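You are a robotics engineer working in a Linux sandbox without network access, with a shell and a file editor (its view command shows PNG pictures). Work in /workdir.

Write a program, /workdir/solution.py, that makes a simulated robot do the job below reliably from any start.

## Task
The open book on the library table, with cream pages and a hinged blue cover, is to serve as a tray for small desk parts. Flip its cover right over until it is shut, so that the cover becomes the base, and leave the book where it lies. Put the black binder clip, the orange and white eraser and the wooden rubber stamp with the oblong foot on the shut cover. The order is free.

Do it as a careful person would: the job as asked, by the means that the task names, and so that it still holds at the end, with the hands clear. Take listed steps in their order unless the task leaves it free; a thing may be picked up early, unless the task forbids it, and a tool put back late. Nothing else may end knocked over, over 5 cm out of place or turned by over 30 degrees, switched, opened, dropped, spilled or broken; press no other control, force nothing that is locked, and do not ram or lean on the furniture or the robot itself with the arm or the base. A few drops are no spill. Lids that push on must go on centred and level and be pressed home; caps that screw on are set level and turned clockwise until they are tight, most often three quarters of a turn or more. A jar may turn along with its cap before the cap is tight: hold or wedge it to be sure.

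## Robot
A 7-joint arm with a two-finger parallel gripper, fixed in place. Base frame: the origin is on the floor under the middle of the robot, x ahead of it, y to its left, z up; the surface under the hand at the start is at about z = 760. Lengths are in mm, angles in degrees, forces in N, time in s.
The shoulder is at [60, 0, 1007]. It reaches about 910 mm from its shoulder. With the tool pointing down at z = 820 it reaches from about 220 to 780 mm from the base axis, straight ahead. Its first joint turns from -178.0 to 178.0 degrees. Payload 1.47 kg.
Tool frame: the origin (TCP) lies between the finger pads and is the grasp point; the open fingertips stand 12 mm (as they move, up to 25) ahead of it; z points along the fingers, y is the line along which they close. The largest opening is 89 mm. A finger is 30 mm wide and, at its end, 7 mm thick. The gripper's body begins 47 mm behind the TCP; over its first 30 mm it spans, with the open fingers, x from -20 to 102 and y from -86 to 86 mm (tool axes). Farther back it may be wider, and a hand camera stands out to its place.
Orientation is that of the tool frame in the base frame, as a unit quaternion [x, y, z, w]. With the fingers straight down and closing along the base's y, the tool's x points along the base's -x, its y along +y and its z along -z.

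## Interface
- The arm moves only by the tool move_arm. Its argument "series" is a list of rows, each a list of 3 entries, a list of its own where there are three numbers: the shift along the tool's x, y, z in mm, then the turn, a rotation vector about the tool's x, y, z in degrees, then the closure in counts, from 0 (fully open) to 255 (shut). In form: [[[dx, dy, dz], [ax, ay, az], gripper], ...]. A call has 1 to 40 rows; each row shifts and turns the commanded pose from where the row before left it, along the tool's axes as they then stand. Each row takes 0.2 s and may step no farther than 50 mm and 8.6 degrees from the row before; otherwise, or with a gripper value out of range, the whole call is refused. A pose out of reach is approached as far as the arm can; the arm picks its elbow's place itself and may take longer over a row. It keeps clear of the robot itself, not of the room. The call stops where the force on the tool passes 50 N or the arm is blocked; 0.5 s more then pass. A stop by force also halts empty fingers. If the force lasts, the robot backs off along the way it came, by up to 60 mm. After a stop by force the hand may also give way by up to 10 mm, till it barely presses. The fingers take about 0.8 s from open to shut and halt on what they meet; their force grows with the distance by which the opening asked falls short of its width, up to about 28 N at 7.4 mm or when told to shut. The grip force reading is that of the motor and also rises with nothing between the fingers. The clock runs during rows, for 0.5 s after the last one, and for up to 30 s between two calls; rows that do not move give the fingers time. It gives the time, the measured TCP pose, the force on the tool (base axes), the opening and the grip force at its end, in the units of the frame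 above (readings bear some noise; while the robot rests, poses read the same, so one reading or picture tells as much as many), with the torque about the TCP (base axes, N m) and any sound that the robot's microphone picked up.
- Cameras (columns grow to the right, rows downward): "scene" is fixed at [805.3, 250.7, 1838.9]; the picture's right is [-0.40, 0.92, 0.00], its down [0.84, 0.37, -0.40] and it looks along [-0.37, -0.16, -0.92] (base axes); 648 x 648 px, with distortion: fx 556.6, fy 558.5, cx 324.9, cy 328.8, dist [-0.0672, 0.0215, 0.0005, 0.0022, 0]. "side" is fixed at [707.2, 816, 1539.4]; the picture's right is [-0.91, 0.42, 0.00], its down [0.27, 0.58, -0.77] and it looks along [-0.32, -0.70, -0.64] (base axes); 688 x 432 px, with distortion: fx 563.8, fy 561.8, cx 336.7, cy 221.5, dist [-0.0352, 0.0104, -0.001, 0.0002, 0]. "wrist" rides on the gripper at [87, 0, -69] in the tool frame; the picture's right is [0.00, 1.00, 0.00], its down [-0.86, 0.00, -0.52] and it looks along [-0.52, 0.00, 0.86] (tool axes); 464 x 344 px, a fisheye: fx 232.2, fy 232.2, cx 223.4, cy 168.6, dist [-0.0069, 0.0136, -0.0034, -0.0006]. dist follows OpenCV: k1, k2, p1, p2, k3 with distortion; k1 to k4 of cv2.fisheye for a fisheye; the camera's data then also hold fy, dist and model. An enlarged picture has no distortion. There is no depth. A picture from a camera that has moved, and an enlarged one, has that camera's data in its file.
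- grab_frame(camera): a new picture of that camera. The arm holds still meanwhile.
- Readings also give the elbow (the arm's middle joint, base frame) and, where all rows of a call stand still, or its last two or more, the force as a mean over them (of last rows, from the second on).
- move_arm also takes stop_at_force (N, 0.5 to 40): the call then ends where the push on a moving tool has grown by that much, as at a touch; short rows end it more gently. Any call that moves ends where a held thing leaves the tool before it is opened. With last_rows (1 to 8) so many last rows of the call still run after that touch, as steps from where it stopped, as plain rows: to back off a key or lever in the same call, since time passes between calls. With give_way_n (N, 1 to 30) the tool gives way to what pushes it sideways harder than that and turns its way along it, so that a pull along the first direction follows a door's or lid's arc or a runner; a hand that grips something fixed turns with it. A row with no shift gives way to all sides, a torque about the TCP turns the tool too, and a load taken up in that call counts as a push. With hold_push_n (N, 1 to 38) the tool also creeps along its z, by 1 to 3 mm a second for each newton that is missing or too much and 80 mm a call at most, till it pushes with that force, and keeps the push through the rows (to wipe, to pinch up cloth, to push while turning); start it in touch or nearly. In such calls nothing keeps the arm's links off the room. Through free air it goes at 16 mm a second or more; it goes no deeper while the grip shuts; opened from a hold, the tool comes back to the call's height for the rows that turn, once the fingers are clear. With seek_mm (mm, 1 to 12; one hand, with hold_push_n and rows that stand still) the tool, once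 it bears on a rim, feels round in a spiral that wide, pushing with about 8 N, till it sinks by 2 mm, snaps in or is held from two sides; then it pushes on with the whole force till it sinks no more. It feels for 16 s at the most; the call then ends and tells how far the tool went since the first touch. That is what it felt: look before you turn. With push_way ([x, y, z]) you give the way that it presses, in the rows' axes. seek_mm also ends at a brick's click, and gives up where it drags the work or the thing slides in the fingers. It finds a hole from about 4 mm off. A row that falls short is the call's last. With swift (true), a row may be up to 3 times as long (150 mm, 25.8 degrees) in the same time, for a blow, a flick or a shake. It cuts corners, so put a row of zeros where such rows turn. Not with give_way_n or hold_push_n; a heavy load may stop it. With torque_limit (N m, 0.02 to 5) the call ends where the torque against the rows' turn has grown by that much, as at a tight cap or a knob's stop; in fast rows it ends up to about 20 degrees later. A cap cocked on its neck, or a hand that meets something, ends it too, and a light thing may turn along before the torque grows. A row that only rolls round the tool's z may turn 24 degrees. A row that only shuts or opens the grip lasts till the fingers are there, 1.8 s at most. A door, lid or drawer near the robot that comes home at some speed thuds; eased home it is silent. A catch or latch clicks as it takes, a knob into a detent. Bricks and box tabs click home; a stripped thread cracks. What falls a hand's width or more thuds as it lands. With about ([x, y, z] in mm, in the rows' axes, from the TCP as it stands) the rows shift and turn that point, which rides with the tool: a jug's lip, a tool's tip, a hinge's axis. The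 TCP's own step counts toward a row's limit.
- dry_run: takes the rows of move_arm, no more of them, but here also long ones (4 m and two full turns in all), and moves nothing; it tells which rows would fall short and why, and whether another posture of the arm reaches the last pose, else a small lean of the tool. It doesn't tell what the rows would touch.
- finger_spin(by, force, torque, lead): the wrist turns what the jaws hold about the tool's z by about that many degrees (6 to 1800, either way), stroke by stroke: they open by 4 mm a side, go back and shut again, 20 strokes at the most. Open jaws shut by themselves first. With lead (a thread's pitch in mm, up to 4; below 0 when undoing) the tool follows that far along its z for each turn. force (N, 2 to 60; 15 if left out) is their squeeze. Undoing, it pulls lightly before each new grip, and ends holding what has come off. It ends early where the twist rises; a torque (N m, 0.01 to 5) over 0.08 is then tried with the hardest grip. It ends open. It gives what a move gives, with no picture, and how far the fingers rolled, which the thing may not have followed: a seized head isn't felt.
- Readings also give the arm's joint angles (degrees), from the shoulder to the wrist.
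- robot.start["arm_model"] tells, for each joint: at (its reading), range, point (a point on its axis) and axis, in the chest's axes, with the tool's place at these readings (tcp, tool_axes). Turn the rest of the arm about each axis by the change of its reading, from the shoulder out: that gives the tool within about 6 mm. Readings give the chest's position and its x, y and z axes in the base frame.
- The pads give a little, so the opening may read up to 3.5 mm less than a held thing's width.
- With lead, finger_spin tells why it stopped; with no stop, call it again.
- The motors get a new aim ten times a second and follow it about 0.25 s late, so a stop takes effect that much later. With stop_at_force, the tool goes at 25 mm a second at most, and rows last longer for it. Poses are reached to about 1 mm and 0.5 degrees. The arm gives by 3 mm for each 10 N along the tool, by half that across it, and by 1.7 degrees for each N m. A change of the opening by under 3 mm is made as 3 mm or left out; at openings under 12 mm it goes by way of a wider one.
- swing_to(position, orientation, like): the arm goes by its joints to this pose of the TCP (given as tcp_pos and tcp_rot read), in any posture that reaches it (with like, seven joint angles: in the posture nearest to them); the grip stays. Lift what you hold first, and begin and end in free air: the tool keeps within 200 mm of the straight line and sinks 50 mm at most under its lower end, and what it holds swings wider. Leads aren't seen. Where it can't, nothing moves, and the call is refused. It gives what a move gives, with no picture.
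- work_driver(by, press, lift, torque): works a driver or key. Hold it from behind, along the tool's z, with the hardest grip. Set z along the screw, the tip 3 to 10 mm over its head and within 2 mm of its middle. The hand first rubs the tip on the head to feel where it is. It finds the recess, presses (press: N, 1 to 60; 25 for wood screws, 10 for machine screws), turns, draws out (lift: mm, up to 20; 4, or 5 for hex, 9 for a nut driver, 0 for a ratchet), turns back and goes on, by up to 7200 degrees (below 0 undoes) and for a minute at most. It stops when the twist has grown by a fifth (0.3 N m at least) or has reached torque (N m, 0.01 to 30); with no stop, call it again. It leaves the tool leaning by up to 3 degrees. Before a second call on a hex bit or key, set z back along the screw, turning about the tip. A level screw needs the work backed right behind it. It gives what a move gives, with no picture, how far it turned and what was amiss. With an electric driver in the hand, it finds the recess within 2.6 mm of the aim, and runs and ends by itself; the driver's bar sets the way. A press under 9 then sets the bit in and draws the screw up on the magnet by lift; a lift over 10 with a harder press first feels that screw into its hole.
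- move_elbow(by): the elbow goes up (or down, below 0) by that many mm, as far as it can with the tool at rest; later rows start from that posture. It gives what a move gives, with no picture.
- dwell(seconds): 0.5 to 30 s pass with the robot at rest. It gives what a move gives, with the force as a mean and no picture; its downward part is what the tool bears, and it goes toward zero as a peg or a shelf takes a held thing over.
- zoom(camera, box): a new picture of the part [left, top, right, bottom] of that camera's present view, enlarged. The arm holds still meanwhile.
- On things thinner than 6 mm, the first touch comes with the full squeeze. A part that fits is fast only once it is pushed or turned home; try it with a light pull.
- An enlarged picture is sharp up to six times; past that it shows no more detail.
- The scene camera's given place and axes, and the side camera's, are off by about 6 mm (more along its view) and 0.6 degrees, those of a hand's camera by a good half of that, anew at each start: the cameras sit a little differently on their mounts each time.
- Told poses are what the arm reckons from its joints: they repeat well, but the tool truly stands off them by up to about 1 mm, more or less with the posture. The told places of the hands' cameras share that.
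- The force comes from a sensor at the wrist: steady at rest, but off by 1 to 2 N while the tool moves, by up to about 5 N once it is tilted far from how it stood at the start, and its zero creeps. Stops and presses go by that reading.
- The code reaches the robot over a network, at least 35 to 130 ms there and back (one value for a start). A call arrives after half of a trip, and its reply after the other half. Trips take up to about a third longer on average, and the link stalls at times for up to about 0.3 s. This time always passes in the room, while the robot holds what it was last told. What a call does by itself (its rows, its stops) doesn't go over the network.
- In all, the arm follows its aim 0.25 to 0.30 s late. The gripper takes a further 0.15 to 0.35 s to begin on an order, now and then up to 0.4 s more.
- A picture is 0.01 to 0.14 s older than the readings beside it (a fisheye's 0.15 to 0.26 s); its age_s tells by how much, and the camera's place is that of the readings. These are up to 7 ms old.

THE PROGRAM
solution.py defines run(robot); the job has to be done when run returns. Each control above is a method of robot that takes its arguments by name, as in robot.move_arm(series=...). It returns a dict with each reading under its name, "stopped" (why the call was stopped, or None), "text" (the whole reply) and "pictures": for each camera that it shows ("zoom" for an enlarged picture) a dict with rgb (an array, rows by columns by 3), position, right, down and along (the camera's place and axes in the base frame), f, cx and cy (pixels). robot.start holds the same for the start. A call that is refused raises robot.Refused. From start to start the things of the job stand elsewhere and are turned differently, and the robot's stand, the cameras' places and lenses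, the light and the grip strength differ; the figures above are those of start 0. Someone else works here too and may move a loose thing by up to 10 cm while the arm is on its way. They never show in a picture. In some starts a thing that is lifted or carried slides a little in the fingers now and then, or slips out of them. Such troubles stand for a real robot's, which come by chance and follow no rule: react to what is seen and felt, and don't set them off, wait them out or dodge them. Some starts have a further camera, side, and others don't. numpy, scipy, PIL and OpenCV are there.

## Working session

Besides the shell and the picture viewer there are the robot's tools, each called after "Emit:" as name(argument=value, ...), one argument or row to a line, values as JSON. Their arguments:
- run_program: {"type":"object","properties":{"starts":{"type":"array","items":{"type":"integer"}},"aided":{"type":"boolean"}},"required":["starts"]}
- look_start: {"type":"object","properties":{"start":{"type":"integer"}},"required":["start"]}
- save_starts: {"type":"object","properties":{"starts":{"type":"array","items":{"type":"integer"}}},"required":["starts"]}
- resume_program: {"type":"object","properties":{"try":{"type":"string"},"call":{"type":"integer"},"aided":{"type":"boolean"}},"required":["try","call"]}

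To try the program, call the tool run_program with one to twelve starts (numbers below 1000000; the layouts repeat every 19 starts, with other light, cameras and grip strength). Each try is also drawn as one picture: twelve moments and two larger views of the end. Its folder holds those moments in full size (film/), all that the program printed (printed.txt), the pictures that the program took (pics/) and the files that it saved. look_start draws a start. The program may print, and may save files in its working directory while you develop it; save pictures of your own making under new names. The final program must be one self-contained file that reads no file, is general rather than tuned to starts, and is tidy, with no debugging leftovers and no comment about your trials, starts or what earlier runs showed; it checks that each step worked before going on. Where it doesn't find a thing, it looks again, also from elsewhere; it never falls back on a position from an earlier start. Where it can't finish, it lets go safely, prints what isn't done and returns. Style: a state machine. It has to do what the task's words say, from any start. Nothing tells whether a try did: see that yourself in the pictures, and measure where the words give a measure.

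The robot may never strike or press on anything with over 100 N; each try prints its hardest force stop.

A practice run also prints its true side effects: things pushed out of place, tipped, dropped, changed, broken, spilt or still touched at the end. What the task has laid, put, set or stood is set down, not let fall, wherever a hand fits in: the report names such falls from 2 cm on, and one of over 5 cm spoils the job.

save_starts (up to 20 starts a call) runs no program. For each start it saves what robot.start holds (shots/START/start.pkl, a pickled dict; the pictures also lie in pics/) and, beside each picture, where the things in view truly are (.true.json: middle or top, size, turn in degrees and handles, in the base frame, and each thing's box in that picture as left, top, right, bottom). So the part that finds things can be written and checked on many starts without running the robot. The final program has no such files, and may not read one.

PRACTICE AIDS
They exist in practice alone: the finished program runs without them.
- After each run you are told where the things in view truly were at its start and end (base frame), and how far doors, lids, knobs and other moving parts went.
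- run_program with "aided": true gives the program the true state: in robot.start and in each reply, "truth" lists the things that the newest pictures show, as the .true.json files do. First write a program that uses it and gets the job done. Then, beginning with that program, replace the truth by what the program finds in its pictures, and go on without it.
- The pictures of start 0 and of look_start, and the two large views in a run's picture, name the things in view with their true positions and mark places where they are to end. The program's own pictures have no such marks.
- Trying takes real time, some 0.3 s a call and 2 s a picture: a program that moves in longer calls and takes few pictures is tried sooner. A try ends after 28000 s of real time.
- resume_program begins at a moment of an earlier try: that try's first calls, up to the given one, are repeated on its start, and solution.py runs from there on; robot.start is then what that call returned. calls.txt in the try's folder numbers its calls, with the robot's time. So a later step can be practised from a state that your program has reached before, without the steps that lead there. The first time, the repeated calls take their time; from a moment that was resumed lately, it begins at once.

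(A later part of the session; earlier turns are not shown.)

```bash
cd /workdir && cat src/a_head.py src/b_parts.py src/d_hand.py
```

```text
"""Shut the cover of the open book, then set the eraser, the binder clip and the rubber stamp on it.

The cover is caged by its fore-edge between the fingers and carried over its hinge. The parts are
found by fitting their shapes to the colours in the pictures, gripped under the hand's camera and
lowered onto the cover until they touch. Job, at the end of this file, is the state machine.
Lengths are in mm, angles in degrees, forces in N.
"""
from collections import Counter
from dataclasses import dataclass, replace
from enum import Enum, auto
from functools import cached_property, lru_cache
from itertools import combinations, cycle, product

import cv2
import numpy as np
from scipy.optimize import least_squares
from scipy.spatial.transform import Rotation

UP = np.array([0.0, 0.0, 1.0])
TABLE_Z = 760.0
SHOULDER = np.array([60.0, 0.0, 1007.0])
CAMERA_IN_TOOL = np.array([87.0, 0.0, -69.0])
WIDE_OPEN = 89.0
HALF_W, HALF_L = 67.5, 100.0        # half the width and half the length of the cover


# ---------------------------------------------------------------- geometry

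def unit(v):
    return np.asarray(v, float) / np.linalg.norm(v)


def turn(axis, degrees):
    return Rotation.from_rotvec(unit(axis) * degrees, degrees=True).as_matrix()


def frame(z, x):
    """Axes (as columns) with this z, and with x as near to the given one as it can be."""
    z = unit(z)
    y = unit(np.cross(z, x))
    return np.column_stack([np.cross(y, z), y, z])


def angle_between(a, b):
    return np.degrees(np.arccos(np.clip(unit(a) @ unit(b), -1, 1)))


def shortest_turn(a, b):
    """The smallest rotation that takes direction a to direction b."""
    axis = np.cross(a, b)
    if np.linalg.norm(axis) < 1e-6:
        axis = [1.0, 0.0, 0.0]
    return turn(axis, angle_between(a, b))


def ramp(x, zero, one):
    return np.clip((x - zero) / (one - zero), 0, 1)


def corners(xs, ys, zs):
    return np.array(list(product(xs, ys, zs)), float)


def turned_profile(*radius_height):
    """Points on a body of revolution about z."""
    angles = np.radians(np.arange(0, 360, 20))
    return np.array([(r * np.cos(a), r * np.sin(a), z) for r, z in radius_height for a in angles])


def cloud(pieces, spacing=14.0):
    """Points all over convex pieces: their corners, and one more for each cell that they fill."""
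    filling = np.array([a + t * (b - a) for piece in pieces for a, b in combinations(piece, 2)
                        for t in (0.25, 0.5, 0.75)])
    _, first = np.unique(np.floor(filling / spacing), axis=0, return_index=True)
    return np.vstack(pieces + [filling[first]])


@dataclass
class Pose:
    """A place and its axes (as columns), in the base frame."""
    pos: np.ndarray
    rot: np.ndarray

    @property
    def z(self):
        return self.rot[:, 2]

    def apply(self, points):
        return np.asarray(points, float) @ self.rot.T + self.pos

    def local(self, points):
        return (np.asarray(points, float) - self.pos) @ self.rot

    def shifted(self, by):
        return Pose(self.pos + by, self.rot)

    def nudged(self, change):
        """Moved in its own axes by change[:3] and turned by change[3:] (hundredths of a radian)."""
        return self @ Pose(change[:3], Rotation.from_rotvec(change[3:] / 100).as_matrix())

    def degrees_from(self, other):
        return np.degrees(np.arccos(np.clip((np.sum(self.rot * other.rot) - 1) / 2, -1, 1)))

    def close_to(self, other, mm, degrees):
        return np.linalg.norm(self.pos - other.pos) < mm and self.degrees_from(other) < degrees

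    def inverse(self):
        return Pose(-self.pos @ self.rot, self.rot.T)

    def __matmul__(self, other):
        return Pose(self.apply(other.pos), self.rot @ other.rot)


def level(point):
    return Pose(np.asarray(point, float), np.eye(3))


def half_turn(point, axis):
    return level(point) @ Pose(np.zeros(3), turn(axis, 180)) @ level(point).inverse()


TABLE = level([0, 0, TABLE_Z])


# ---------------------------------------------------------------- the parts

@dataclass
class Grip:
    """Where the pads meet a part (in the part's frame), the line they close along, and its width."""
    point: tuple
    axis: tuple
    width: float
    cost: float = 0.0


@dataclass
class Rest:
    """A way for a part to lie: its direction that then points up, and the next rest toward upright.

    Let go within the slack (degrees) of that next rest, the part settles into it by itself.
    """
    up: tuple
    then: str = None
    slack: float = 0.0


@dataclass(eq=False)
class Part:
    """A part in its own frame: it stands the right way up on z = 0, with its long side along x."""
    name: str
    pieces: list        # (colour, corner points) of each convex piece
    wires: list         # points along each thin wire
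    rests: dict         # name -> Rest
    grips: list
    slot: float         # its place along the cover, from the middle toward the lower end
    fussiness: float    # how much it counts against a fit that its colour runs on past its outline
    symmetry: Pose      # the half turn that leaves its shape the same, if there is one

    @cached_property
    def distinct_rests(self):
        """Its rests, but for those that only mirror another."""
        return [rest for rest in self.rests if rest not in ("face down", "right side")]

    @cached_property
    def points(self):
        return np.vstack([p for _, p in self.pieces] + self.wires)

    @cached_property
    def body(self):
        return cloud([p for _, p in self.pieces] + self.wires)

    @cached_property
    def middle(self):
        return (self.points.min(0) + self.points.max(0)) / 2

    def touching(self, up, surface, x, y, yaw):
        """Its pose on the surface, over (x, y) of it, with this direction of the part pointing up."""
        rot = turn(UP, yaw) @ shortest_turn(up, UP)
        middle = rot @ self.middle
        height = -(self.points @ rot[2]).min()
        return surface @ Pose(np.array([x - middle[0], y - middle[1], height]), rot)

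    def resting(self, rest, surface, x, y, yaw):
        return self.touching(self.rests[rest].up, surface, x, y, yaw)


def clip_section(*x_height):
    return np.array([(x, y, z) for x, z in x_height for y in (-16, 16)], float)


CLIP_WIRE = np.array([(-3, 12, 6), (1, 5.5, 6), (22, 6.5, 2), (26, 3, 1),
                      (26, -3, 1), (22, -6.5, 2), (1, -5.5, 6), (-3, -12, 6)], float)
ERASER = Part(
    "eraser",
    pieces=[("orange", corners((-29.5, 9), (-11, 11), (0, 12))),
            ("white", corners((9, 31), (-10.5, 10.5), (0.5, 11.5))),
            ("white", corners((-31, -29.5), (-10.5, 10.5), (0.5, 11.5)))],
    wires=[],
    rests={"upright": Rest((0, 0, 1)), "face down": Rest((0, 0, -1), "left side", 14),
           "left side": Rest((0, 1, 0), "upright", 36), "right side": Rest((0, -1, 0), "upright", 36),
           "sleeve end": Rest((1, 0, 0), "upright", 36), "bare end": Rest((-1, 0, 0), "upright", 36)},
    grips=[Grip((0, 0, 6), (0, 1, 0), 22), Grip((0, 0, 6), (1, 0, 0), 62, cost=14)],
    slot=56.0, fussiness=1.0, symmetry=half_turn((0, 0, 6), (1, 0, 0)))
CLIP = Part(
    "binder clip",
    pieces=[("black", clip_section((-26.5, 0), (-24.5, 16), (-3.5, 7), (-3.5, 4)))],
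    wires=[CLIP_WIRE],
    rests={"upright": Rest((0, 0, 1)), "face down": Rest((-0.242, 0, -0.97), "back", 18),
           "back": Rest((0.993, 0, -0.122), "upright", 36),
           "left side": Rest((0, 1, 0), "back", 36), "right side": Rest((0, -1, 0), "back", 36)},
    grips=[Grip((-15, 0, 7), (0, 1, 0), 32), Grip((-18, 0, 7), (0.122, 0, 0.993), 16, cost=20)],
    slot=-56.0, fussiness=1.0, symmetry=half_turn((-25.5, 0, 8), (0.993, 0, -0.122)))
STAMP = Part(
    "rubber stamp",
    pieces=[("wood", np.vstack([corners((-31, 31), (-13, 13), (4, 15.5)),
                                corners((-29, 29), (-15, 15), (4, 15.5)),
                                corners((-29, 29), (-13, 13), (3, 17))])),
            ("wood", turned_profile((8.7, 17), (7.3, 33))),
            ("wood", turned_profile((7.3, 33), (13, 50), (15.7, 58), (15.5, 65), (13, 70.5), (0, 78))),
            ("red", corners((-29, 29), (-13, 13), (0, 3))),
            ("white", corners((-26, 26), [15], (5, 15)))],
    wires=[],
    rests={"upright": Rest((0, 0, 1)), "short side": Rest((0.954, 0, -0.3), "upright", 18),
           "label up": Rest((0, 1, 0.02), "upright", 12), "label down": Rest((0, -1, 0.02), "upright", 12)},
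    grips=[*(Grip((0, 0, 61), tuple(turn(UP, a)[:, 1]), 31, cost=abs(a) / 15) for a in range(-75, 91, 15)),
           Grip((16, 0, 10), (0, 1, 0), 30, cost=50), Grip((0, 0, 10), (1, 0, 0), 62, cost=50)],
    slot=0.0, fussiness=4.0, symmetry=None)
PARTS = (ERASER, CLIP, STAMP)


# ---------------------------------------------------------------- the hand and its reach

WRIST_BEHIND_TCP, WRIST_OFFSET, ROLL_LIMIT = 247.0, 76.0, 140.0
UPPER_ARM, FOREARM, FOREARM_KINK, ARM_STRETCH = 298.0, 351.0, 12.7, 636.0


def fingertip(opening):
    """How far the fingertips stand ahead of the TCP; the fingers swing on links 55 mm long."""
    return np.sqrt(55.0**2 - (opening / 2 - 9) ** 2) - 30


def hand_pieces(opening):
    """Convex pieces of the hand in the tool's frame: fingers, knuckles and body."""
    tip, inner = fingertip(opening), opening / 2
    pieces = [np.vstack([corners((-20, 30), (-52, 52), [-47]), corners((-38, 38), (-52, 52), [-150])])]
    for s in (-1, 1):
        pieces.append(np.vstack([corners((-15, 15), (s * inner, s * (inner + 7)), [tip]),
                                 corners((-15, 15), (s * inner, s * (inner + 14)), (tip - 11, tip - 45))]))
        pieces.append(np.vstack([corners((-14, 14), (s * inner, s * (inner + 17)), [tip - 38]),
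                                 corners((-12, 12), [s * (54 + 0.37 * opening)], [-42 - 0.3 * opening]),
                                 corners((-12, 12), (s * inner / 2, s * 52), [-60])]))
    return pieces


def whole_hand(opening):
    """The hand's pieces, with its camera, the box on its other side and the wrist."""
    camera = np.array([(x, y, z) for x, z in ((30, -110), (76, -78), (98, -66), (110, -88)) for y in (-14, 14)])
    box, wrist = corners((-55, -30), (-20, 20), (-84, -120)), corners((-42, 42), (-42, 42), (-160, -290))
    return hand_pieces(opening) + [camera, box, wrist]


@lru_cache
def hand_points(opening):
    return cloud(whole_hand(opening))


def outward(point):
    return unit((point - SHOULDER) * (1, 1, 0))


def aimed(pos, z, roll=0.0):
    """The tool pose that points along z; at a roll of 0 the last joint is mid-range."""
    return Pose(pos, turn(z, roll) @ frame(z, outward(pos - WRIST_BEHIND_TCP * unit(z))))


def roll_of(tool):
    x, y, _ = tool.rot[:, 0] @ frame(tool.z, outward(tool.pos - WRIST_BEHIND_TCP * tool.z))
    return np.degrees(np.arctan2(y, x))


def wrist_of(tool):
    """Where the wrist is, from the shoulder."""
    behind = tool.pos - WRIST_BEHIND_TCP * tool.z - SHOULDER
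    return behind - WRIST_OFFSET * unit(behind - (behind @ tool.z) * tool.z)


def overreach(tool):
    """How much (mm) the arm would have to stretch past its length; below 0 within reach."""
    return np.linalg.norm(wrist_of(tool)) - ARM_STRETCH


def wrist_bend(tool):
    """How far the tool is bent down from the line of the forearm; near 0 the wrist flips over."""
    wrist = wrist_of(tool)
    reach = np.linalg.norm(wrist)
    droop = np.degrees(np.arccos(np.clip((reach**2 + FOREARM**2 - UPPER_ARM**2) / (2 * reach * FOREARM), -1, 1)))
    return 90 - angle_between(tool.z, turn(np.cross(UP, wrist), droop + FOREARM_KINK + 90) @ wrist)


def reachable(*tools):
    return all(overreach(t) <= 0 and abs(roll_of(t)) <= ROLL_LIMIT and wrist_bend(t) >= 14 for t in tools)


def between(start, goal, count):
    """Evenly spaced tool poses from start to goal; the last joint never passes its stop."""
    first, last = roll_of(start), roll_of(goal)
    return [aimed(start.pos + t * (goal.pos - start.pos), start.z + t * (goal.z - start.z),
                  first + t * (last - first)) for t in np.linspace(0, 1, count + 1)]


def viewpoint(target, distance, lean=12.0, sideways=0.0, roll=0.0):
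    """A tool pose whose camera has the target in clear view; it leans out farther if it has to."""
    out = outward(target)
    for tilt in np.arange(lean, 70, 4):
        z = turn(out, sideways) @ turn(np.cross(out, UP), tilt) @ -UP
        rot = turn(z, roll) @ frame(z, out)
        sight = rot @ turn((0, 1, 0), -17) @ UP
        tool = Pose(target - sight * distance - rot @ CAMERA_IN_TOOL, rot)
        if overreach(tool) < -10:
            break
    return tool
```

```bash
cd /workdir && cat src/e_plan.py src/f_robot.py
```

```text
# ---------------------------------------------------------------- planning

@dataclass
class Block:
    """An obstacle: a box, grown sideways by a radius."""
    pose: Pose
    half: np.ndarray
    radius: float = 0.0

    @classmethod
    def around(cls, pose, points):
        low, high = points.min(0), points.max(0)
        return cls(pose @ level((low + high) / 2), (high - low) / 2)

    def gaps(self, points):
        """Distance of each point from the block; below 0 inside it."""
        q = np.abs(self.pose.local(points)) - self.half
        side = np.hypot(*np.maximum(q[:, :2], 0).T) + np.minimum(q[:, :2].max(1), 0) - self.radius
        return np.hypot(np.maximum(side, 0), np.maximum(q[:, 2], 0)) + np.minimum(np.maximum(side, q[:, 2]), 0)


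FLAT_THINGS = Block(TABLE, np.array([2000.0, 2000.0, 15.0]))


def blocks_of(sighting):
    return [Block.around(sighting.pose, points) for _, points in sighting.part.pieces]


def clearance(points, blocks):
    return min((block.gaps(points).min() for block in blocks), default=np.inf)


class Tabletop:
    """A map of the table from the fixed camera: where it is bare, and how far its edge is."""

    SCALE, RADIUS = 10.0, 1200
    PLANE = TABLE.shifted(SHOULDER * (1, 1, 0))

    def __init__(self):
        self.bare = self.inland = self.room = self.points = None

    def update(self, view):
        sheet = Sheet(view, self.PLANE, self.RADIUS, self.SCALE)
        wood = cv2.morphologyEx((sheet.colour("table") > 0.5).astype(np.uint8), cv2.MORPH_OPEN, np.ones((5, 5)))
        self.bare = wood if self.bare is None else self.bare | wood
        top = np.zeros_like(wood)
        if self.bare.any():
            fill(top, np.argwhere(self.bare)[:, ::-1], 1)
        self.inland, self.room = (cv2.distanceTransform(area, cv2.DIST_L2, 5) * self.SCALE for area in (top, self.bare))
        self.points = sheet.points

    def cell(self, point):
        col, row = ((self.PLANE.local(point)[:2] + self.RADIUS) / self.SCALE).round().astype(int)
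        return row, col

    def is_inland(self, point):
        return self.inland[self.cell(point)] > 55

    def risk(self, point):
        """How unwise it is to carry a thing there: high up, near the edge or over other things."""
        inland, room = self.inland[self.cell(point)], self.room[self.cell(point)]
        return 3 + 10 * (room < inland) * ramp(room, 80, 20) + (point[2] - TABLE_Z) * np.exp(-inland / 90)

    def handy_spots(self, near, count=3):
        """Roomy places on the bare table near a point, at a distance where the hand can tilt every way."""
        distance, way = (np.linalg.norm((self.points - point)[..., :2], axis=2) for point in (SHOULDER, near))
        merit, spots = np.minimum(self.room, 100) - 0.3 * np.abs(distance - 560) - 0.15 * way, []
        for _ in range(count):
            row, col = np.unravel_index(merit.argmax(), merit.shape)
            if self.room[row, col] > 55 and distance[row, col] < 750:
                spots.append(self.points[row, col])
            cv2.circle(merit, (int(col), int(row)), 9, -1e3, -1)
        return spots


def way_out(tool, shape, blocks, sidestep=False):
    """The tool drawn back along its fingers, or to one side, until the shape can rise freely from there."""
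    ways = [(length / 10, -tool.z, length) for length in range(0, 91, 15)]
    if sidestep:
        ways += [(200 + length, turn(UP, heading) @ (1, 0, 0.1), length)
                 for length, heading in product((30, 60), range(0, 360, 30))]
    points, best, best_cost = tool.apply(shape), None, np.inf
    for cost, way, length in ways:
        if cost >= best_cost:
            break
        shifts = [k * way for k in range(0, length, 15)] + [length * way + rise * UP for rise in range(0, 200, 15)]
        cost += sum(max(0.0, 15 - clearance(points + shift, blocks)) ** 2 for shift in shifts)
        if cost < best_cost:
            best, best_cost = tool.shifted(length * way), cost
    return best


def lowest_clear_height(tool, shape, blocks, need, floor):
    """The height, down to the floor, to which the tool can sink from above with this clearance."""
    points, height = tool.apply(shape) - tool.pos[2] * UP, TABLE_Z + 400
    while height > floor and (spare := clearance(points + height * UP, blocks) - need) > 0:
        height -= max(spare, 2.0)
    return max(height, floor)


def plan_route(start, goal, shape, blocks, margin=25.0, tabletop=None):
    """Tool poses from start to goal that keep the shape (points in the tool's frame) off the blocks.

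    With a map of the table, the route is one for carrying: it stays low and bends away from the edge.
    """
    first, last = way_out(start, shape, blocks), way_out(goal, shape, blocks)
    blocks = blocks + [FLAT_THINGS]
    length = np.linalg.norm((last.pos - first.pos)[:2])
    turning = max(first.degrees_from(last), abs(roll_of(last) - roll_of(first)))
    straight = between(first, last, int(max(length / 30, turning / 12)) + 2)
    share = np.linspace(0, 1, len(straight))
    ends = [clearance(tool.apply(shape), blocks) for tool in (first, last)]
    needs = np.minimum(margin, np.minimum(ends[0] + 0.4 * share * length, ends[1] + 0.4 * (1 - share) * length)) - 2
    sideways = np.cross(last.pos - first.pos, UP) / max(length, 1.0)
    best = (np.inf, None)
    for bend in (0, -0.1, 0.1, -0.2, 0.2, -0.3, 0.3):
        path = [tool.shifted(sideways * 4 * bend * length * t * (1 - t)) for tool, t in zip(straight, share)]
        floors = np.array([min(first.pos[2], last.pos[2]) if tabletop else tool.pos[2] for tool in path])
        heights = np.array([lowest_clear_height(tool, shape, blocks, need, floor)
                            for tool, need, floor in zip(path, needs, floors)])
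        raised = np.where(heights > floors, heights, 0)
        heights = np.maximum.reduce([heights, np.r_[first.pos[2], raised[:-1]], np.r_[raised[1:], last.pos[2]]])
        heights = np.max(heights - 1.5 * length * np.abs(share[:, None] - share), axis=1)
        path = [tool.shifted((height - tool.pos[2]) * UP) for tool, height in zip(path, heights)]
        cost = 1000 * max(0.0, *map(overreach, path))
        if tabletop:
            cost += sum(tabletop.risk(b.pos) * np.linalg.norm(b.pos - a.pos) for a, b in zip(path, path[1:]))
        best = min(best, (cost, path), key=lambda option: option[0])
        if cost == 0:
            break
    return [first, *best[1], last, goal]


CAGE_OPENING, CAGE_DEPTH = 44.0, 18.0


def plan_flip(cover):
    """Tool poses that cage the open cover's fore-edge and carry it over: (before, arc, after), or None.

    The edge rides on the lower finger, passes to the other one at the top, and slides off at the end.
    """
    free = cover.rot[:, 0]
    for lean, shift, sign in product((12, 24, 36), (0, -25, -50), (1, -1)):
        hinge_line = cover.rot[:, 1] * np.sign(cover.rot[:, 1] @ outward(cover.pos))
        hinge = cover.pos - HALF_W * free + shift * hinge_line
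        across = unit(np.cross(hinge_line, UP))
        across *= -np.sign(across @ free)
        normal = np.cross(across, hinge_line)
        normal *= np.sign(normal[2])

        def radial(angle):
            return np.cos(np.radians(angle)) * across + np.sin(np.radians(angle)) * normal

        def caging(angle):
            tilt = np.interp(angle, (6, 183), (-62, 55))
            closing = radial(tilt)
            z = np.cos(np.radians(lean)) * radial(tilt - 90) + np.sin(np.radians(lean)) * hinge_line
            offset = closing * np.clip((angle - 90) / 25, -1, 1) * CAGE_OPENING / 2
            pos = hinge + 2 * HALF_W * radial(angle) + offset - z * (fingertip(CAGE_OPENING) - CAGE_DEPTH)
            return Pose(pos, frame(z, sign * np.cross(closing, z)))

        opened = np.degrees(np.arctan2(free @ normal, free @ across)) % 360
        arc = [caging(angle) for angle in np.linspace(opened + 4.5, 9, 46)]
        before = arc[0].shifted(55 * free)
        after = arc[-1].shifted(40 * across - 5 * normal)
        if reachable(before.shifted(60 * UP), before, *arc, after, after.shifted(80 * UP)):
            return before, arc, after
    return None


RETREAT = 55.0      # how far the fingers draw back from a part that they have let go


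@dataclass
class Transfer:
    """How to take a part and where to let it go; held is the part's pose in the tool's frame."""
    source: Sighting
    width: float
    opening: float
    grip: Pose
    held: Pose
    release: Pose
    target: Sighting

    @property
    def hover(self):
        return self.grip.shifted(-90 * self.grip.z)


def lowest(tool, points, surface):
    """The height over the surface of the lowest of these points in the tool's frame."""
    return surface.local(tool.apply(points))[:, 2].min()


def grip_options(sighting, tool_now):
    """The ways to grip a part within reach, as (cost, grip, tool pose), the cheapest first."""
    up, options = sighting.surface.z, []
    body = blocks_of(sighting)
    for grip, sign in product(sighting.part.grips, (1, -1)):
        axis = sign * sighting.pose.rot @ grip.axis
        if abs(axis @ up) > 0.25:
            continue
        point, hand = sighting.pose.apply(grip.point), hand_points(grip.width)
        tips, palm = hand[hand[:, 2] > 0], hand[np.abs(hand[:, 2] + 50) < 20]
        askew = [(0, 0)] + ([] if sighting.part is STAMP else list(product((0, -6, 6, -12, 12), (0, -20, 20)))[1:])
        for (lean, skew), pitch in product(askew, range(-60, 61, 5)):
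            y = turn(up, skew) @ axis
            rot = turn(y, pitch) @ frame(-up, np.cross(y, -up)) @ turn((1, 0, 0), lean)
            tool = Pose(point + rot[:, 2] * (19 - fingertip(grip.width)), rot)
            tool = tool.shifted(up * max(0.0, 1.5 - lowest(tool, tips, sighting.surface)))
            if (reachable(tool, tool.shifted(45 * UP), tool.shifted(-90 * tool.z))
                    and clearance(tool.apply(palm), body) > 0):
                cost = grip.cost + 0.5 * abs(pitch) + 1.5 * abs(lean) + 2 * abs(skew) + 0.03 * abs(roll_of(tool))
                options.append((cost + 0.06 * tool.degrees_from(tool_now), grip, tool))
    return sorted(options, key=lambda option: option[0])


def crowding(tool, opening, surface, blocks):
    """A cost for how near the hand comes to things on its way in to this pose; infinite if it hits."""
    hand = hand_points(opening)
    if lowest(tool, hand[hand[:, 2] < -20], surface) < 12:
        return np.inf
    gap = clearance(np.vstack([tool.apply(hand) - back * tool.z for back in (0, 30, 60, 90)]), blocks)
    return np.inf if gap < 4 else 3 * max(0.0, 20 - gap)


def plan_transfer(sighting, targets, blocks_on, tool_now):
    """The cheapest way to bring a part to any of the (cost, sighting) targets, or None.

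    blocks_on(surface) gives the obstacles for work on that surface.
    """
    at_source, at_target = blocks_on(sighting.surface), blocks_on(targets[0][1].surface)
    best, best_cost = None, np.inf
    for cost, grip, tool in grip_options(sighting, tool_now)[:400]:
        if cost + targets[0][0] >= best_cost:
            break
        openings = [min(WIDE_OPEN, grip.width + play) for play in (28, 16)]
        extra, opening = min((crowding(tool, o, sighting.surface, at_source) + 15 * k, o)
                             for k, o in enumerate(openings))
        held = tool.inverse() @ sighting.pose
        axis, point = held.rot @ grip.axis, held.apply(grip.point)
        rot = shortest_turn(axis, (0, np.sign(axis[1]), 0)) @ held.rot
        held = Pose(point * (1, 0, 1) - rot @ grip.point, rot)
        for target_cost, target in targets:
            total = cost + extra + target_cost
            if total >= best_cost:
                break
            up, release = target.surface.z, target.pose @ held.inverse()
            if release.z @ up > -0.4:
                continue
            drop = max(0.0, 1 - lowest(release, hand_points(grip.width), target.surface))
            release = release.shifted(drop * up)
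            if drop < 10 and reachable(release, release.shifted(50 * up), release.shifted(-RETREAT * release.z)):
                total += drop + 0.03 * abs(roll_of(release)) + 0.2 * angle_between(release.z, -up)
                total += crowding(release, openings[1], target.surface, at_target)
                if total < best_cost:
                    best, best_cost = Transfer(sighting, grip.width, opening, tool, held, release, target), total
    return best


def free_targets(part, rest, surface, poses, blocks):
    """Those of the (cost, pose) pairs where the part has room, as (cost, sighting), the cheapest first."""
    targets = []
    outline = np.inf if surface is TABLE else np.array([HALF_W, HALF_L]) - 14
    for cost, pose in poses:
        gap = clearance(pose.apply(part.body), blocks)
        if gap > 6 and (np.abs(surface.local(pose.apply(part.points))[:, :2]) < outline).all():
            targets.append((cost + 2 * max(0.0, 18 - gap), Sighting(part, rest, surface, pose, 0.0, 0.0)))
    return sorted(targets, key=lambda target: target[0])


def on_cover(part, rest, cover):
    """Poses on the cover as (cost, pose): best in the part's own slot, and crosswise to the slope."""
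    slot = part.slot * -np.sign(cover.rot[2, 1])
    return [(0.4 * abs(x) + 0.6 * abs(y - slot) + 25 * abs(np.sin(np.radians(yaw))),
             part.resting(rest, cover, x, y, yaw))
            for x, y, yaw in product((0, -24, 24), range(-70, 71, 14), range(0, 360, 30))]


def on_table(sighting, rest, spots):
    """Poses at these spots as (cost, pose): in the rest, or so near to it that the part falls into it."""
    part = sighting.part
    now, then = part.rests[sighting.rest], part.rests[rest]
    ups = [(0.0, then.up)]
    if then is not now:
        ups += [(tilt, turn(np.cross(then.up, now.up), tilt) @ then.up) for tilt in (now.slack / 2, now.slack)]
    return [(0.7 * tilt + 0.1 * np.linalg.norm((spot - sighting.middle)[:2]), part.touching(up, TABLE, *spot[:2], yaw))
            for spot, (tilt, up), yaw in product(spots, ups, range(0, 360, 20))]


def plan_next_move(sighting, cover, tabletop, blocks_on, tool_now):
    """The transfer that gets the part farthest toward standing on the cover, or None.

    A fallen part is first turned toward upright on the table. If that cannot be done as it lies, it
    is moved to a handier spot, with its top to one side of the arm.
    """
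    part, rest = sighting.part, sighting.rest
    better = part.rests[rest].then
    spots = tabletop.handy_spots(sighting.middle)
    here = [sighting.middle] if sighting.surface is TABLE and tabletop.is_inland(sighting.middle) else []
    choices = []
    if better is None or sighting.surface is not TABLE:
        choices.append((better or rest, cover, on_cover(part, better or rest, cover)))
    if better is not None:
        choices.append((better, TABLE, on_table(sighting, better, here + spots)))
    if sighting.surface is TABLE:
        elsewhere = [spot for spot in spots if np.linalg.norm(spot - sighting.middle) > 80]
        top = part.rests[better or rest].up
        choices.append((rest, TABLE, [(cost + 100 * abs(pose.rot @ top @ outward(pose.pos)), pose)
                                      for cost, pose in on_table(sighting, rest, elsewhere)]))
    for goal, surface, poses in choices:
        targets = free_targets(part, goal, surface, poses, blocks_on(surface))
        transfer = targets and plan_transfer(sighting, targets, blocks_on, tool_now)
        if transfer:
            return transfer
    return None


def plan_push(sighting, tabletop, blocks):
    """Poses (start, end) of the shut fingers that slide a part into the open or nearer the arm, or None."""
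    body, hand = sighting.pose.apply(sighting.part.body), hand_points(0)
    leans = [-UP] + [turn(UP, bearing) @ turn((1, 0, 0), lean) @ -UP
                     for bearing, lean in product(range(0, 360, 30), (25, 45, 62))]

    def ease(shift):
        distance = np.linalg.norm((sighting.middle + shift - SHOULDER)[:2])
        return min(clearance(body + shift, blocks), 60) - 0.3 * max(0.0, distance - 620)

    options = []
    for heading, length in product(range(0, 360, 15), (45, 90)):
        way = turn(UP, heading)[:, 0]
        goal, gain = sighting.middle + length * way, ease(length * way) - ease(0)
        if gain < 8 or ease(20 * way) < ease(0) - 2 or not tabletop.is_inland(goal):
            continue
        gain += 0.4 * min(tabletop.room[tabletop.cell(goal)], 50)
        behind = sighting.middle + ((body - sighting.middle) @ way).min() * way
        for z, x, run_up in product(leans, (way, -way, np.cross(way, UP), np.cross(UP, way)), (22, 40, 58)):
            start = Pose(behind - run_up * way - fingertip(0) * z, frame(z, x))
            start = start.shifted((2.5 - lowest(start, hand, TABLE)) * UP)
            cost = 0.3 * angle_between(z, -UP) + 0.2 * run_up - gain
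            options.append((cost, start, start.shifted((length + run_up - 12) * way)))
    for _, start, end in sorted(options, key=lambda option: option[0]):
        if (reachable(*(tool.shifted(-back * tool.z) for tool in (start, end) for back in (90, 0)))
                and crowding(start, 0, TABLE, blocks + blocks_of(sighting)) < np.inf
                and all(crowding(tool, 0, TABLE, blocks) < 45 for tool in between(start, end, 3))):
            return start, end
    return None
# ---------------------------------------------------------------- the robot

FREE_AIR_Z = TABLE_Z + 350


class Mishap(Exception):
    """A step did not go as planned."""


class Slip(Mishap):
    """The held part left the fingers."""


class Arm:
    """Moves the tool through poses given in the base frame, and checks that it gets there."""

    def __init__(self, robot):
        self.robot, self.reading, self.closure, self.holding = robot, robot.start, 0, False

    @property
    def tool(self):
        return Pose(np.array(self.reading["tcp_pos"], float), Rotation.from_quat(self.reading["tcp_rot"]).as_matrix())

    @property
    def opening(self):
        return float(np.clip(self.reading["opening"], 0, WIDE_OPEN))

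    @property
    def shape(self):
        return hand_points(round(self.opening))

    def take(self, reading):
        """Take in the reply to a move; returns why the move was stopped, or None."""
        self.reading, stopped = reading, reading["stopped"]
        if self.holding and (self.opening < 5 or "left the tool" in (stopped or "")):
            self.holding = False
            raise Slip("the part slipped out of the fingers")
        return stopped

    def run_rows(self, rows, **options):
        """Run the rows; returns why they were stopped, or None."""
        for first in range(0, len(rows), 40):
            stopped = self.take(self.robot.move_arm(series=rows[first:first + 40], **options))
            if stopped:
                return stopped
        return None

    def rows_through(self, poses, step):
        rows, last = [], self.tool
        for goal in poses:
            if goal.close_to(last, 0.5, 0.3):
                continue
            count = int(max(np.linalg.norm(goal.pos - last.pos) / step, goal.degrees_from(last) / 7)) + 1
            path = between(last, goal, count)
            while max(a.degrees_from(b) for a, b in zip(path, path[1:])) > 8:
                path = between(last, goal, len(path))
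            for a, b in zip(path, path[1:]):
                turning = Rotation.from_matrix(a.rot.T @ b.rot).as_rotvec(degrees=True)
                rows.append([a.local(b.pos).tolist(), turning.tolist(), self.closure])
            last = goal
        return rows

    def check_arrival(self, goal):
        if not self.tool.close_to(goal, 5, 3):
            raise Mishap("the arm fell short of its goal")

    def move(self, *poses, step=45.0):
        """Go through free air."""
        stopped = self.run_rows(self.rows_through(poses, step))
        if stopped:
            raise Mishap(stopped)
        self.check_arrival(poses[-1])

    def feel(self, goal, force, step=5.0):
        """Go slowly toward the goal; returns whether the tool touched something on the way."""
        if self.run_rows(self.rows_through([goal], step), stop_at_force=force):
            return True
        self.check_arrival(goal)
        return False

    def jaws(self, opening):
        self.holding, self.closure = False, int(np.clip(round(255 * (1 - opening / WIDE_OPEN)), 0, 255))
        if abs(self.opening - opening) > 1:
            self.run_rows([[[0, 0, 0], [0, 0, 0], self.closure]])

    def rise(self, height):
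        """Go straight up to this height, as far as the arm can."""
        if self.tool.pos[2] < height:
            self.run_rows(self.rows_through([self.tool.shifted((height - self.tool.pos[2]) * UP)], 30))

    def back_off(self, distance):
        """Draw the fingers straight back, as far as the arm can."""
        self.run_rows(self.rows_through([self.tool.shifted(-distance * self.tool.z)], 15))

    @property
    def twisted(self):
        """Whether the elbow or the wrist has wandered so far that a joint may run into its stop."""
        _, _, upper_arm, _, forearm, bend, _ = self.reading["joint angles"]
        return abs(upper_arm) > 30 or abs(forearm) > 100 or bend < 0

    def take_working_posture(self):
        """Rise into free air and point down, with the elbow up and the last joint mid-range."""
        self.rise(FREE_AIR_Z)
        x, y, _ = out = outward(self.tool.pos)
        goal = aimed(self.tool.pos - max(0.0, (self.tool.pos - SHOULDER) @ out - 500) * out, -UP)
        try:
            self.take(self.robot.swing_to(position=goal.pos.tolist(),
                                          orientation=Rotation.from_matrix(goal.rot).as_quat().tolist(),
                                          like=[float(np.degrees(np.arctan2(y, x))), 0, 0, 90, 0, 90, 0]))
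        except self.robot.Refused:
            self.take(self.robot.move_elbow(by=200))
            twist = self.reading["joint angles"][6]
            count = int(abs(twist) / 20) + 1
            self.run_rows([[[0, 0, 0], [0, 0, -twist / count], self.closure]] * count)


class Eyes:
    """Takes pictures; keeps each camera's table colour and the hand camera's mounting error."""

    def __init__(self, robot, arm):
        self.robot, self.arm = robot, arm
        self.fixed = [camera for camera in ("scene", "side") if camera in robot.start["pictures"]]
        self.table_colours = {}
        self.mount_error = np.zeros(6)

    def view(self, camera, picture):
        table, tool, opening = self.table_colours.get(camera, USUAL_TABLE_COLOUR), self.arm.tool, self.arm.opening
        if camera == "wrist":
            return View(picture, table, [tool.apply(piece) for piece in hand_pieces(opening)], self.mount_error)
        padded = [piece + 12 * np.sign(piece - piece.mean(0)) for piece in whole_hand(opening)]
        return View(picture, table, [tool.apply(piece) for piece in padded])

    def look(self, camera="wrist"):
        picture = self.robot.grab_frame(camera=camera)["pictures"][camera]
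        colour, known = table_colour(picture["rgb"]), self.table_colours.get(camera)
        if colour is not None and (known is None or (np.abs(colour - known)[:2] < 0.2).all()):
            self.table_colours[camera] = colour
        return self.view(camera, picture)

    def close_up(self, wide, point, radius):
        """An enlarged view round the point; the wide view itself if the point lies outside it."""
        facing = Pose(point, frame(point - wide.eye, wide.camera.rot[:, 0]))
        box = wide.box_around(facing.apply(corners((-radius, radius), (-radius, radius), [0])))
        if box is None:
            return wide
        return self.view("wrist", self.robot.zoom(camera="wrist", box=box)["pictures"]["zoom"])
```

```bash
cd /workdir && cat src/g_job.py
```

```text
# ---------------------------------------------------------------- the job

class State(Enum):
    PREPARE = auto()
    FIND_BOOK = auto()
    CALIBRATE = auto()
    SHUT_COVER = auto()
    INSPECT = auto()
    FIND_PART = auto()
    AIM = auto()
    PUSH_FREE = auto()
    GRIP = auto()
    CARRY = auto()
    SET_DOWN = auto()
    RECOVER = auto()
    END = auto()


MOST_STEPS, MOST_FLIPS, MOST_SEARCHES, MOST_LOOKS, MOST_MISHAPS = 300, 4, 12, 4, 25
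WORK_AREA = (SHOULDER + (300, 0, 0), 650)       # middle and radius


class Job:
    """The state machine. Each state is a method that does one step, checks it and names the next."""

    def __init__(self, robot):
        self.robot, self.arm = robot, Arm(robot)
        self.eyes = Eyes(robot, self.arm)
        self.tabletop = Tabletop()
        self.cover = self.tin = None
        self.shut = self.calibrated = False
        self.seen = {}                  # part -> its latest sighting
        self.fallen = {}                # part that has fallen -> its pose when it last left the fingers
        self.placed, self.handled, self.given_up = set(), set(), set()
        self.part = self.transfer = None
        self.doubts = {}                # state -> the place at which its last look left a doubt
        self.looked_from = []           # the poses over the grip from which the part in hand was seen
        self.missed = []                # the places where the fingers closed on nothing that fitted
        self.evidence = Counter()       # rest -> summed gain of the part in hand, since it last moved
        self.tries = Counter()

    def run(self):
        state = State.PREPARE
        for _ in range(MOST_STEPS):
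            if state is State.END or self.tries["mishaps"] > MOST_MISHAPS:
                break
            try:
                state = getattr(self, state.name.lower())()
            except (Mishap, self.robot.Refused, ValueError, cv2.error) as trouble:
                print(f"{state.name}: {trouble}")
                self.tries["mishaps"] += 1
                if isinstance(trouble, Slip):
                    self.fallen[self.part] = self.arm.tool @ self.transfer.held
                state = State.RECOVER
        self.end(state is State.END)

    # ---- what is known about the table

    def obstacles(self, surface=TABLE, without=None):
        """The other parts and, for work off the cover, the book on its tin."""
        blocks = [block for part, sighting in self.seen.items() if part is not without for block in blocks_of(sighting)]
        if self.cover is None or surface is not TABLE:
            return blocks
        thickness = 28 if self.shut else 4
        blocks.append(Block.around(self.cover, corners((-HALF_W, HALF_W), (-HALF_L, HALF_L), (0, -thickness))))
        if not self.shut:
            blocks.append(Block.around(self.cover, corners((-3 * HALF_W, -HALF_W), (-HALF_L, HALF_L), (10, -130))))
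        elif self.tin:
            blocks.append(Block(level(self.tin[0] - 100 * UP), np.array([0, 0, 102.0]), self.tin[1] + 3))
        else:
            blocks.append(Block(self.cover.shifted(-90 * UP), np.array([HALF_W, HALF_L, 60]), 20.0))
        return blocks

    def travel(self, goal):
        self.arm.move(*plan_route(self.arm.tool, goal, self.arm.shape, self.obstacles(), margin=35.0))

    def untwist(self):
        if self.arm.twisted:
            self.arm.move(way_out(self.arm.tool, self.arm.shape, self.obstacles()))
            self.arm.take_working_posture()

    def go_and_face(self, target, distance, **direction):
        """Bring the hand's camera to bear on the target, from farther off if anything is in the way."""
        self.untwist()
        shape, blocks = hand_points(WIDE_OPEN), self.obstacles()
        while clearance(viewpoint(target, distance, **direction).apply(shape), blocks) < 45:
            distance += 30
        self.travel(viewpoint(target, distance, **direction))
        self.arm.jaws(WIDE_OPEN)

    def rests_of(self, part):
        return part.distinct_rests if part in self.handled else ["upright"]

    def survey(self):
        """Views of the table: from the fixed cameras first, then from the hand, all round."""
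        for camera in self.eyes.fixed:
            yield self.eyes.look(camera)
        for bearing in (0, 30, -30, 60, -60):
            target = (SHOULDER + turn(UP, bearing) @ (600, 0, 0)) * (1, 1, 0) + TABLE.pos
            self.go_and_face(target, 480, lean=25)
            yield self.eyes.look()

    def measure_cover(self, near, **direction):
        """Look down on the book and fit its cover; returns the close view, or None if it is not there."""
        self.go_and_face(near, 340, **direction)
        wide = self.eyes.look()

        def guesses():
            if self.cover is not None:
                yield self.cover, self.shut
            yield from filter(None, [find_cover(wide, near, 200)])

        for rough, shut in guesses():
            view = self.eyes.close_up(wide, rough.pos, 165)
            share, cover = fit_cover(view, "cover" if shut else "cream", rough)
            if share > 0.55 and angle_between(cover.z, UP) < 30:
                self.cover, self.shut = cover, shut
                return view
        return None

    def note_parts(self, view, parts, centre, radius):
        """Update the places of these parts from a view, where it shows them well."""
        for part in parts:
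            found = spot_part(view, part, TABLE, self.rests_of(part), centre, radius)
            if found and found[0].quality > (SURE_FIT if part in self.seen else GOOD_FIT):
                self.seen[part] = found[0]

    def take_stock(self, parts):
        scene = self.eyes.look("scene")
        self.tabletop.update(scene)
        self.note_parts(scene, parts, *WORK_AREA)

    def way_up(self, sighting, view):
        """Tell a fallen part from its twin: by the lettering, else by how it lay as it left the fingers."""
        part = sighting.part
        if part not in self.fallen or part.symmetry is None:
            return sighting
        if part is ERASER and sighting.rest == "upright":
            return sighting if shows_lettering(view, sighting.pose) else sighting.twin()
        return min(sighting, sighting.twin(), key=lambda option: option.pose.degrees_from(self.fallen[part]))

    def sight_part(self, near, surface, radius):
        """Look for the part in hand round a point with the hand's camera; returns whether it is seen."""
        part, rests = self.part, self.rests_of(self.part)
        wide = self.eyes.look()
        for rough in spot_part(wide, part, surface, rests, near, radius)[:2]:
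            view = self.eyes.close_up(wide, rough.middle, 75)
            fits = fit_part(view, part, surface, rough.middle, rests, 65)
            misses = sum(np.linalg.norm(place - fits[0].middle) < 25 for place in self.missed)
            moved = np.linalg.norm(fits[0].middle - self.seen[part].middle) if part in self.seen else np.inf
            confirms = self.evidence and moved < 6
            if fits[0].quality < (FAIR_FIT if confirms else GOOD_FIT) + 0.07 * misses:
                continue
            if moved > 30:
                self.evidence.clear()
            self.evidence.update({fit.rest: fit.gain + UPRIGHT_BONUS * (fit.rest == "upright") for fit in fits})
            self.seen[part] = self.way_up(max(fits, key=lambda fit: self.evidence[fit.rest]), view)
            for other in set(self.seen) - self.placed - {part}:
                self.note_parts(wide, [other], self.seen[other].middle, 130)
            return True
        return False

    def overrule(self, state, place):
        """Judge a look from close by that did not show the thing; glare and the hand's shadow can mislead.

        Such a doubt is overruled once the thing has been measured anew and found at the same place.
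        """
        before, self.doubts[state] = self.doubts.get(state, np.inf), place
        return np.linalg.norm(place - before) < 5

    def lower_and_let_go(self, release, surface):
        """Lower the held part until it bears on the surface, and leave it there."""
        height = np.inf
        for _ in range(4):
            if not self.arm.feel(release.shifted(-14 * surface.z), 2, step=1.5):
                raise Mishap(f"the {self.part.name} met nothing where it was to stand")
            before, height = height, (self.arm.tool.pos - release.pos) @ surface.z
            if height < 5 or before - height < 2.5:
                break
        if height > 18:
            raise Mishap(f"the {self.part.name} met something too early")
        self.let_go()

    def let_go_below(self):
        """Set the held part on whatever lies under it."""
        for _ in range(4):
            tool = self.arm.tool
            self.arm.run_rows(self.arm.rows_through([tool.shifted((TABLE_Z - tool.pos[2]) * UP)], 2), stop_at_force=2)
            if tool.pos[2] - self.arm.tool.pos[2] < 2.5:
                break
        self.let_go()

    def let_go(self):
        self.arm.jaws(min(WIDE_OPEN, self.transfer.width + 16))
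        self.arm.back_off(RETREAT)

    def carry_to(self, release, surface):
        shape = np.vstack([hand_points(self.transfer.width), self.transfer.held.apply(self.part.body)])
        blocks = self.obstacles(without=self.part)
        lift, lower = way_out(self.arm.tool, shape, blocks, sidestep=True), way_out(release, shape, blocks)
        ends = lift.shifted(max(0.0, 40 - (lift.pos - self.arm.tool.pos)[2]) * UP), lower.shifted(25 * surface.z)
        self.arm.move(lift, *plan_route(*ends, shape, blocks, tabletop=self.tabletop))

    # ---- the states

    def prepare(self):
        self.take_stock(PARTS)
        self.arm.take_working_posture()
        return State.FIND_BOOK

    def find_book(self):
        self.tries["book"] += 1
        if self.tries["book"] > 3 * MOST_FLIPS:
            return State.END
        if self.cover is None or not self.measure_cover(self.cover.pos):
            clues = (find_cover(view, *WORK_AREA) for view in self.survey())
            if not any(self.measure_cover(clue[0].pos) for clue in clues if clue):
                return State.END
        if self.shut:
            return State.INSPECT
        return State.SHUT_COVER if self.calibrated else State.CALIBRATE

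    def calibrate(self):
        """See the open cover from three sides, which tells how the hand's camera sits on its mount."""
        self.calibrated, shots = True, []
        for sideways, roll in ((0, 0), (18, 75), (-18, -75)):
            self.go_and_face(self.cover.pos, 320, sideways=sideways, roll=roll)
            view = self.eyes.close_up(self.eyes.look(), self.cover.pos, 145)
            share, cover = fit_cover(view, "cream", self.cover)
            if share > 0.6:
                shots.append((view, cover))
        if len(shots) >= 2:
            mount_error, cover, disagreement = fit_mount(shots)
            if disagreement < 3:
                self.eyes.mount_error, self.cover = mount_error, cover
                return State.SHUT_COVER
        return State.FIND_BOOK

    def shut_cover(self):
        self.tries["flips"] += 1
        flip = plan_flip(self.cover)
        if flip is None or self.tries["flips"] > MOST_FLIPS:
            return State.END
        before, arc, after = flip
        self.arm.jaws(CAGE_OPENING)
        self.travel(before)
        if not (edge_in_place(self.eyes.look(), self.cover) or self.overrule(State.SHUT_COVER, self.cover.pos)):
            raise Mishap("the cover is not where it was")
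        if self.arm.feel(arc[0], 4):
            raise Mishap("a finger met the cover's edge")
        self.arm.move(*arc, step=20)
        self.arm.move(after, step=3)
        self.arm.move(after.shifted(80 * UP))
        self.cover, self.shut = self.cover @ Pose(np.array([-2 * HALF_W, 0, 5]), np.eye(3)), True
        return State.INSPECT

    def inspect(self):
        """Check that the book is shut, see which parts lie well on it, and choose the next one."""
        expected = {part for part, sighting in self.seen.items() if sighting.surface is not TABLE}
        found = {}
        for sideways, lean in ((0, 12), (25, 12), (-25, 12), (0, -10)):
            view = self.measure_cover(self.cover.pos, sideways=sideways, lean=lean)
            if view is None or not self.shut:
                return State.FIND_BOOK
            self.tin = self.tin or find_tin(view, self.cover)
            for part in self.handled:
                sighting = part_on_cover(view, part, self.cover)
                if sighting and (part not in found or sighting.quality > found[part].quality):
                    found[part] = self.way_up(sighting, view)
            if expected <= set(found) and all(map(lies_well, found.values())):
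                break
        self.seen = {part: sighting for part, sighting in self.seen.items() if part not in expected} | found
        self.placed = {part for part, sighting in found.items() if lies_well(sighting)}
        left = [part for part in PARTS if part not in self.placed | self.given_up]
        if not left:
            return State.END
        self.take_stock([part for part in left if part not in found])
        self.part = left[0]
        self.missed.clear()
        return State.FIND_PART

    def find_part(self):
        part = self.part
        self.tries[part] += 1
        self.evidence.clear()
        self.looked_from.clear()
        if self.tries[part] <= MOST_SEARCHES:
            for (near, surface), sideways in zip(self.clues(), cycle((0, 25, -25))):
                self.go_and_face(near, 320, lean=20, sideways=sideways)
                if self.sight_part(near, surface, 160):
                    return State.AIM
        self.given_up.add(part)
        return State.INSPECT

    def clues(self):
        """Places where the part in hand may be, the likeliest first."""
        part = self.part
        if part in self.seen:
            yield self.seen[part].middle, self.seen[part].surface
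        if part in self.fallen:
            yield self.fallen[part].pos * (1, 1, 0) + TABLE.pos, TABLE
        self.handled.add(part)
        for view in self.survey():
            for rough in spot_part(view, part, TABLE, self.rests_of(part), *WORK_AREA)[:2]:
                if rough.quality > FAIR_FIT:
                    yield rough.middle, TABLE

    def aim(self):
        """Plan the transfer, and go on looking from over the grip until the plan holds still."""
        part, sighting = self.part, self.seen[self.part]

        def blocks_on(surface):
            return self.obstacles(surface, without=part)

        self.transfer = plan_next_move(sighting, self.cover, self.tabletop, blocks_on, self.arm.tool)
        if not self.transfer:
            return State.PUSH_FREE
        hover = self.transfer.hover
        self.arm.jaws(self.transfer.opening)
        self.travel(hover)
        if len(self.looked_from) >= MOST_LOOKS or any(last.close_to(hover, 20, 20) for last in self.looked_from[-1:]):
            return State.GRIP
        self.looked_from.append(hover)
        if self.sight_part(sighting.middle, sighting.surface, 130):
            return State.AIM
        return State.GRIP if self.overrule(State.AIM, sighting.middle) else State.FIND_PART

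    def push_free(self):
        """Slide a part that cannot be gripped where it lies to where it may be."""
        part, sighting = self.part, self.seen[self.part]
        push = sighting.surface is TABLE and plan_push(sighting, self.tabletop, self.obstacles(without=part))
        if not push:
            self.tries[part] += 2
            raise Mishap(f"no way to take the {part.name} where it lies")
        start, end = push
        self.handled.add(part)
        self.arm.jaws(0)
        self.travel(start.shifted(-90 * start.z))
        if not self.arm.feel(start, 3):
            self.arm.feel(end, 4, step=3)
        self.arm.back_off(90)
        return State.FIND_PART

    def grip(self):
        part, transfer = self.part, self.transfer
        source = transfer.source
        touched = self.arm.feel(transfer.grip, 6)
        filled = Silhouette(self.eyes.look(), part, source.middle, 60, 0.5).filled(source.pose)
        there = filled > 0.4 or self.overrule(State.GRIP, source.middle)
        if there and (not touched or self.arm.tool.close_to(transfer.grip, 4, 3)):
            self.arm.jaws(0)
            if abs(self.arm.opening - transfer.width) < 5:
                self.arm.holding = True
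                return State.CARRY
            self.handled.add(part)
            self.missed.append(source.middle)
            self.arm.jaws(transfer.opening)
        print(f"GRIP: the {part.name} was not between the fingers")
        self.arm.move(transfer.hover, step=20)
        return State.FIND_PART

    def carry(self):
        self.handled.add(self.part)
        self.carry_to(self.transfer.release, self.transfer.target.surface)
        return State.SET_DOWN

    def set_down(self):
        target = self.transfer.target
        self.lower_and_let_go(self.transfer.release, target.surface)
        self.seen[self.part] = target
        if self.part in self.fallen:
            self.fallen[self.part] = target.pose
        return State.FIND_PART if target.surface is TABLE else State.INSPECT

    def recover(self):
        """Set a held part aside on the bare table, free the fingers, and take stock again."""
        if self.arm.holding:
            self.tries["set aside"] += 1
            spots = self.tabletop.handy_spots(self.arm.tool.pos)
            if spots and self.tries["set aside"] <= 2:
                blocks, grip = self.obstacles(without=self.part), self.transfer.grip
                spot = max(spots, key=lambda spot: clearance([spot], blocks))
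                rot = shortest_turn(outward(grip.pos), outward(spot)) @ grip.rot
                self.untwist()
                self.carry_to(Pose(spot + 70 * UP, rot), TABLE)
            self.let_go_below()
            self.seen.pop(self.part, None)
        else:
            self.arm.back_off(RETREAT)
        self.tries["set aside"] = 0
        return State.INSPECT if self.shut else State.FIND_BOOK

    def end(self, hands_clear):
        """Leave the hand empty and clear of everything, and tell what is not done."""
        try:
            if self.arm.holding:
                self.let_go_below()
            if not hands_clear:
                self.arm.back_off(RETREAT)
        except (Mishap, self.robot.Refused) as trouble:
            print(f"END: {trouble}")
        missing = [] if self.shut else ["the cover is not shut"]
        missing += [f"the {part.name} is not upright on the cover" for part in PARTS if part not in self.placed]
        print("Not done: " + "; ".join(missing) if missing else "Done: the book is shut, with all three parts on it.")


def run(robot):
    Job(robot).run()
```

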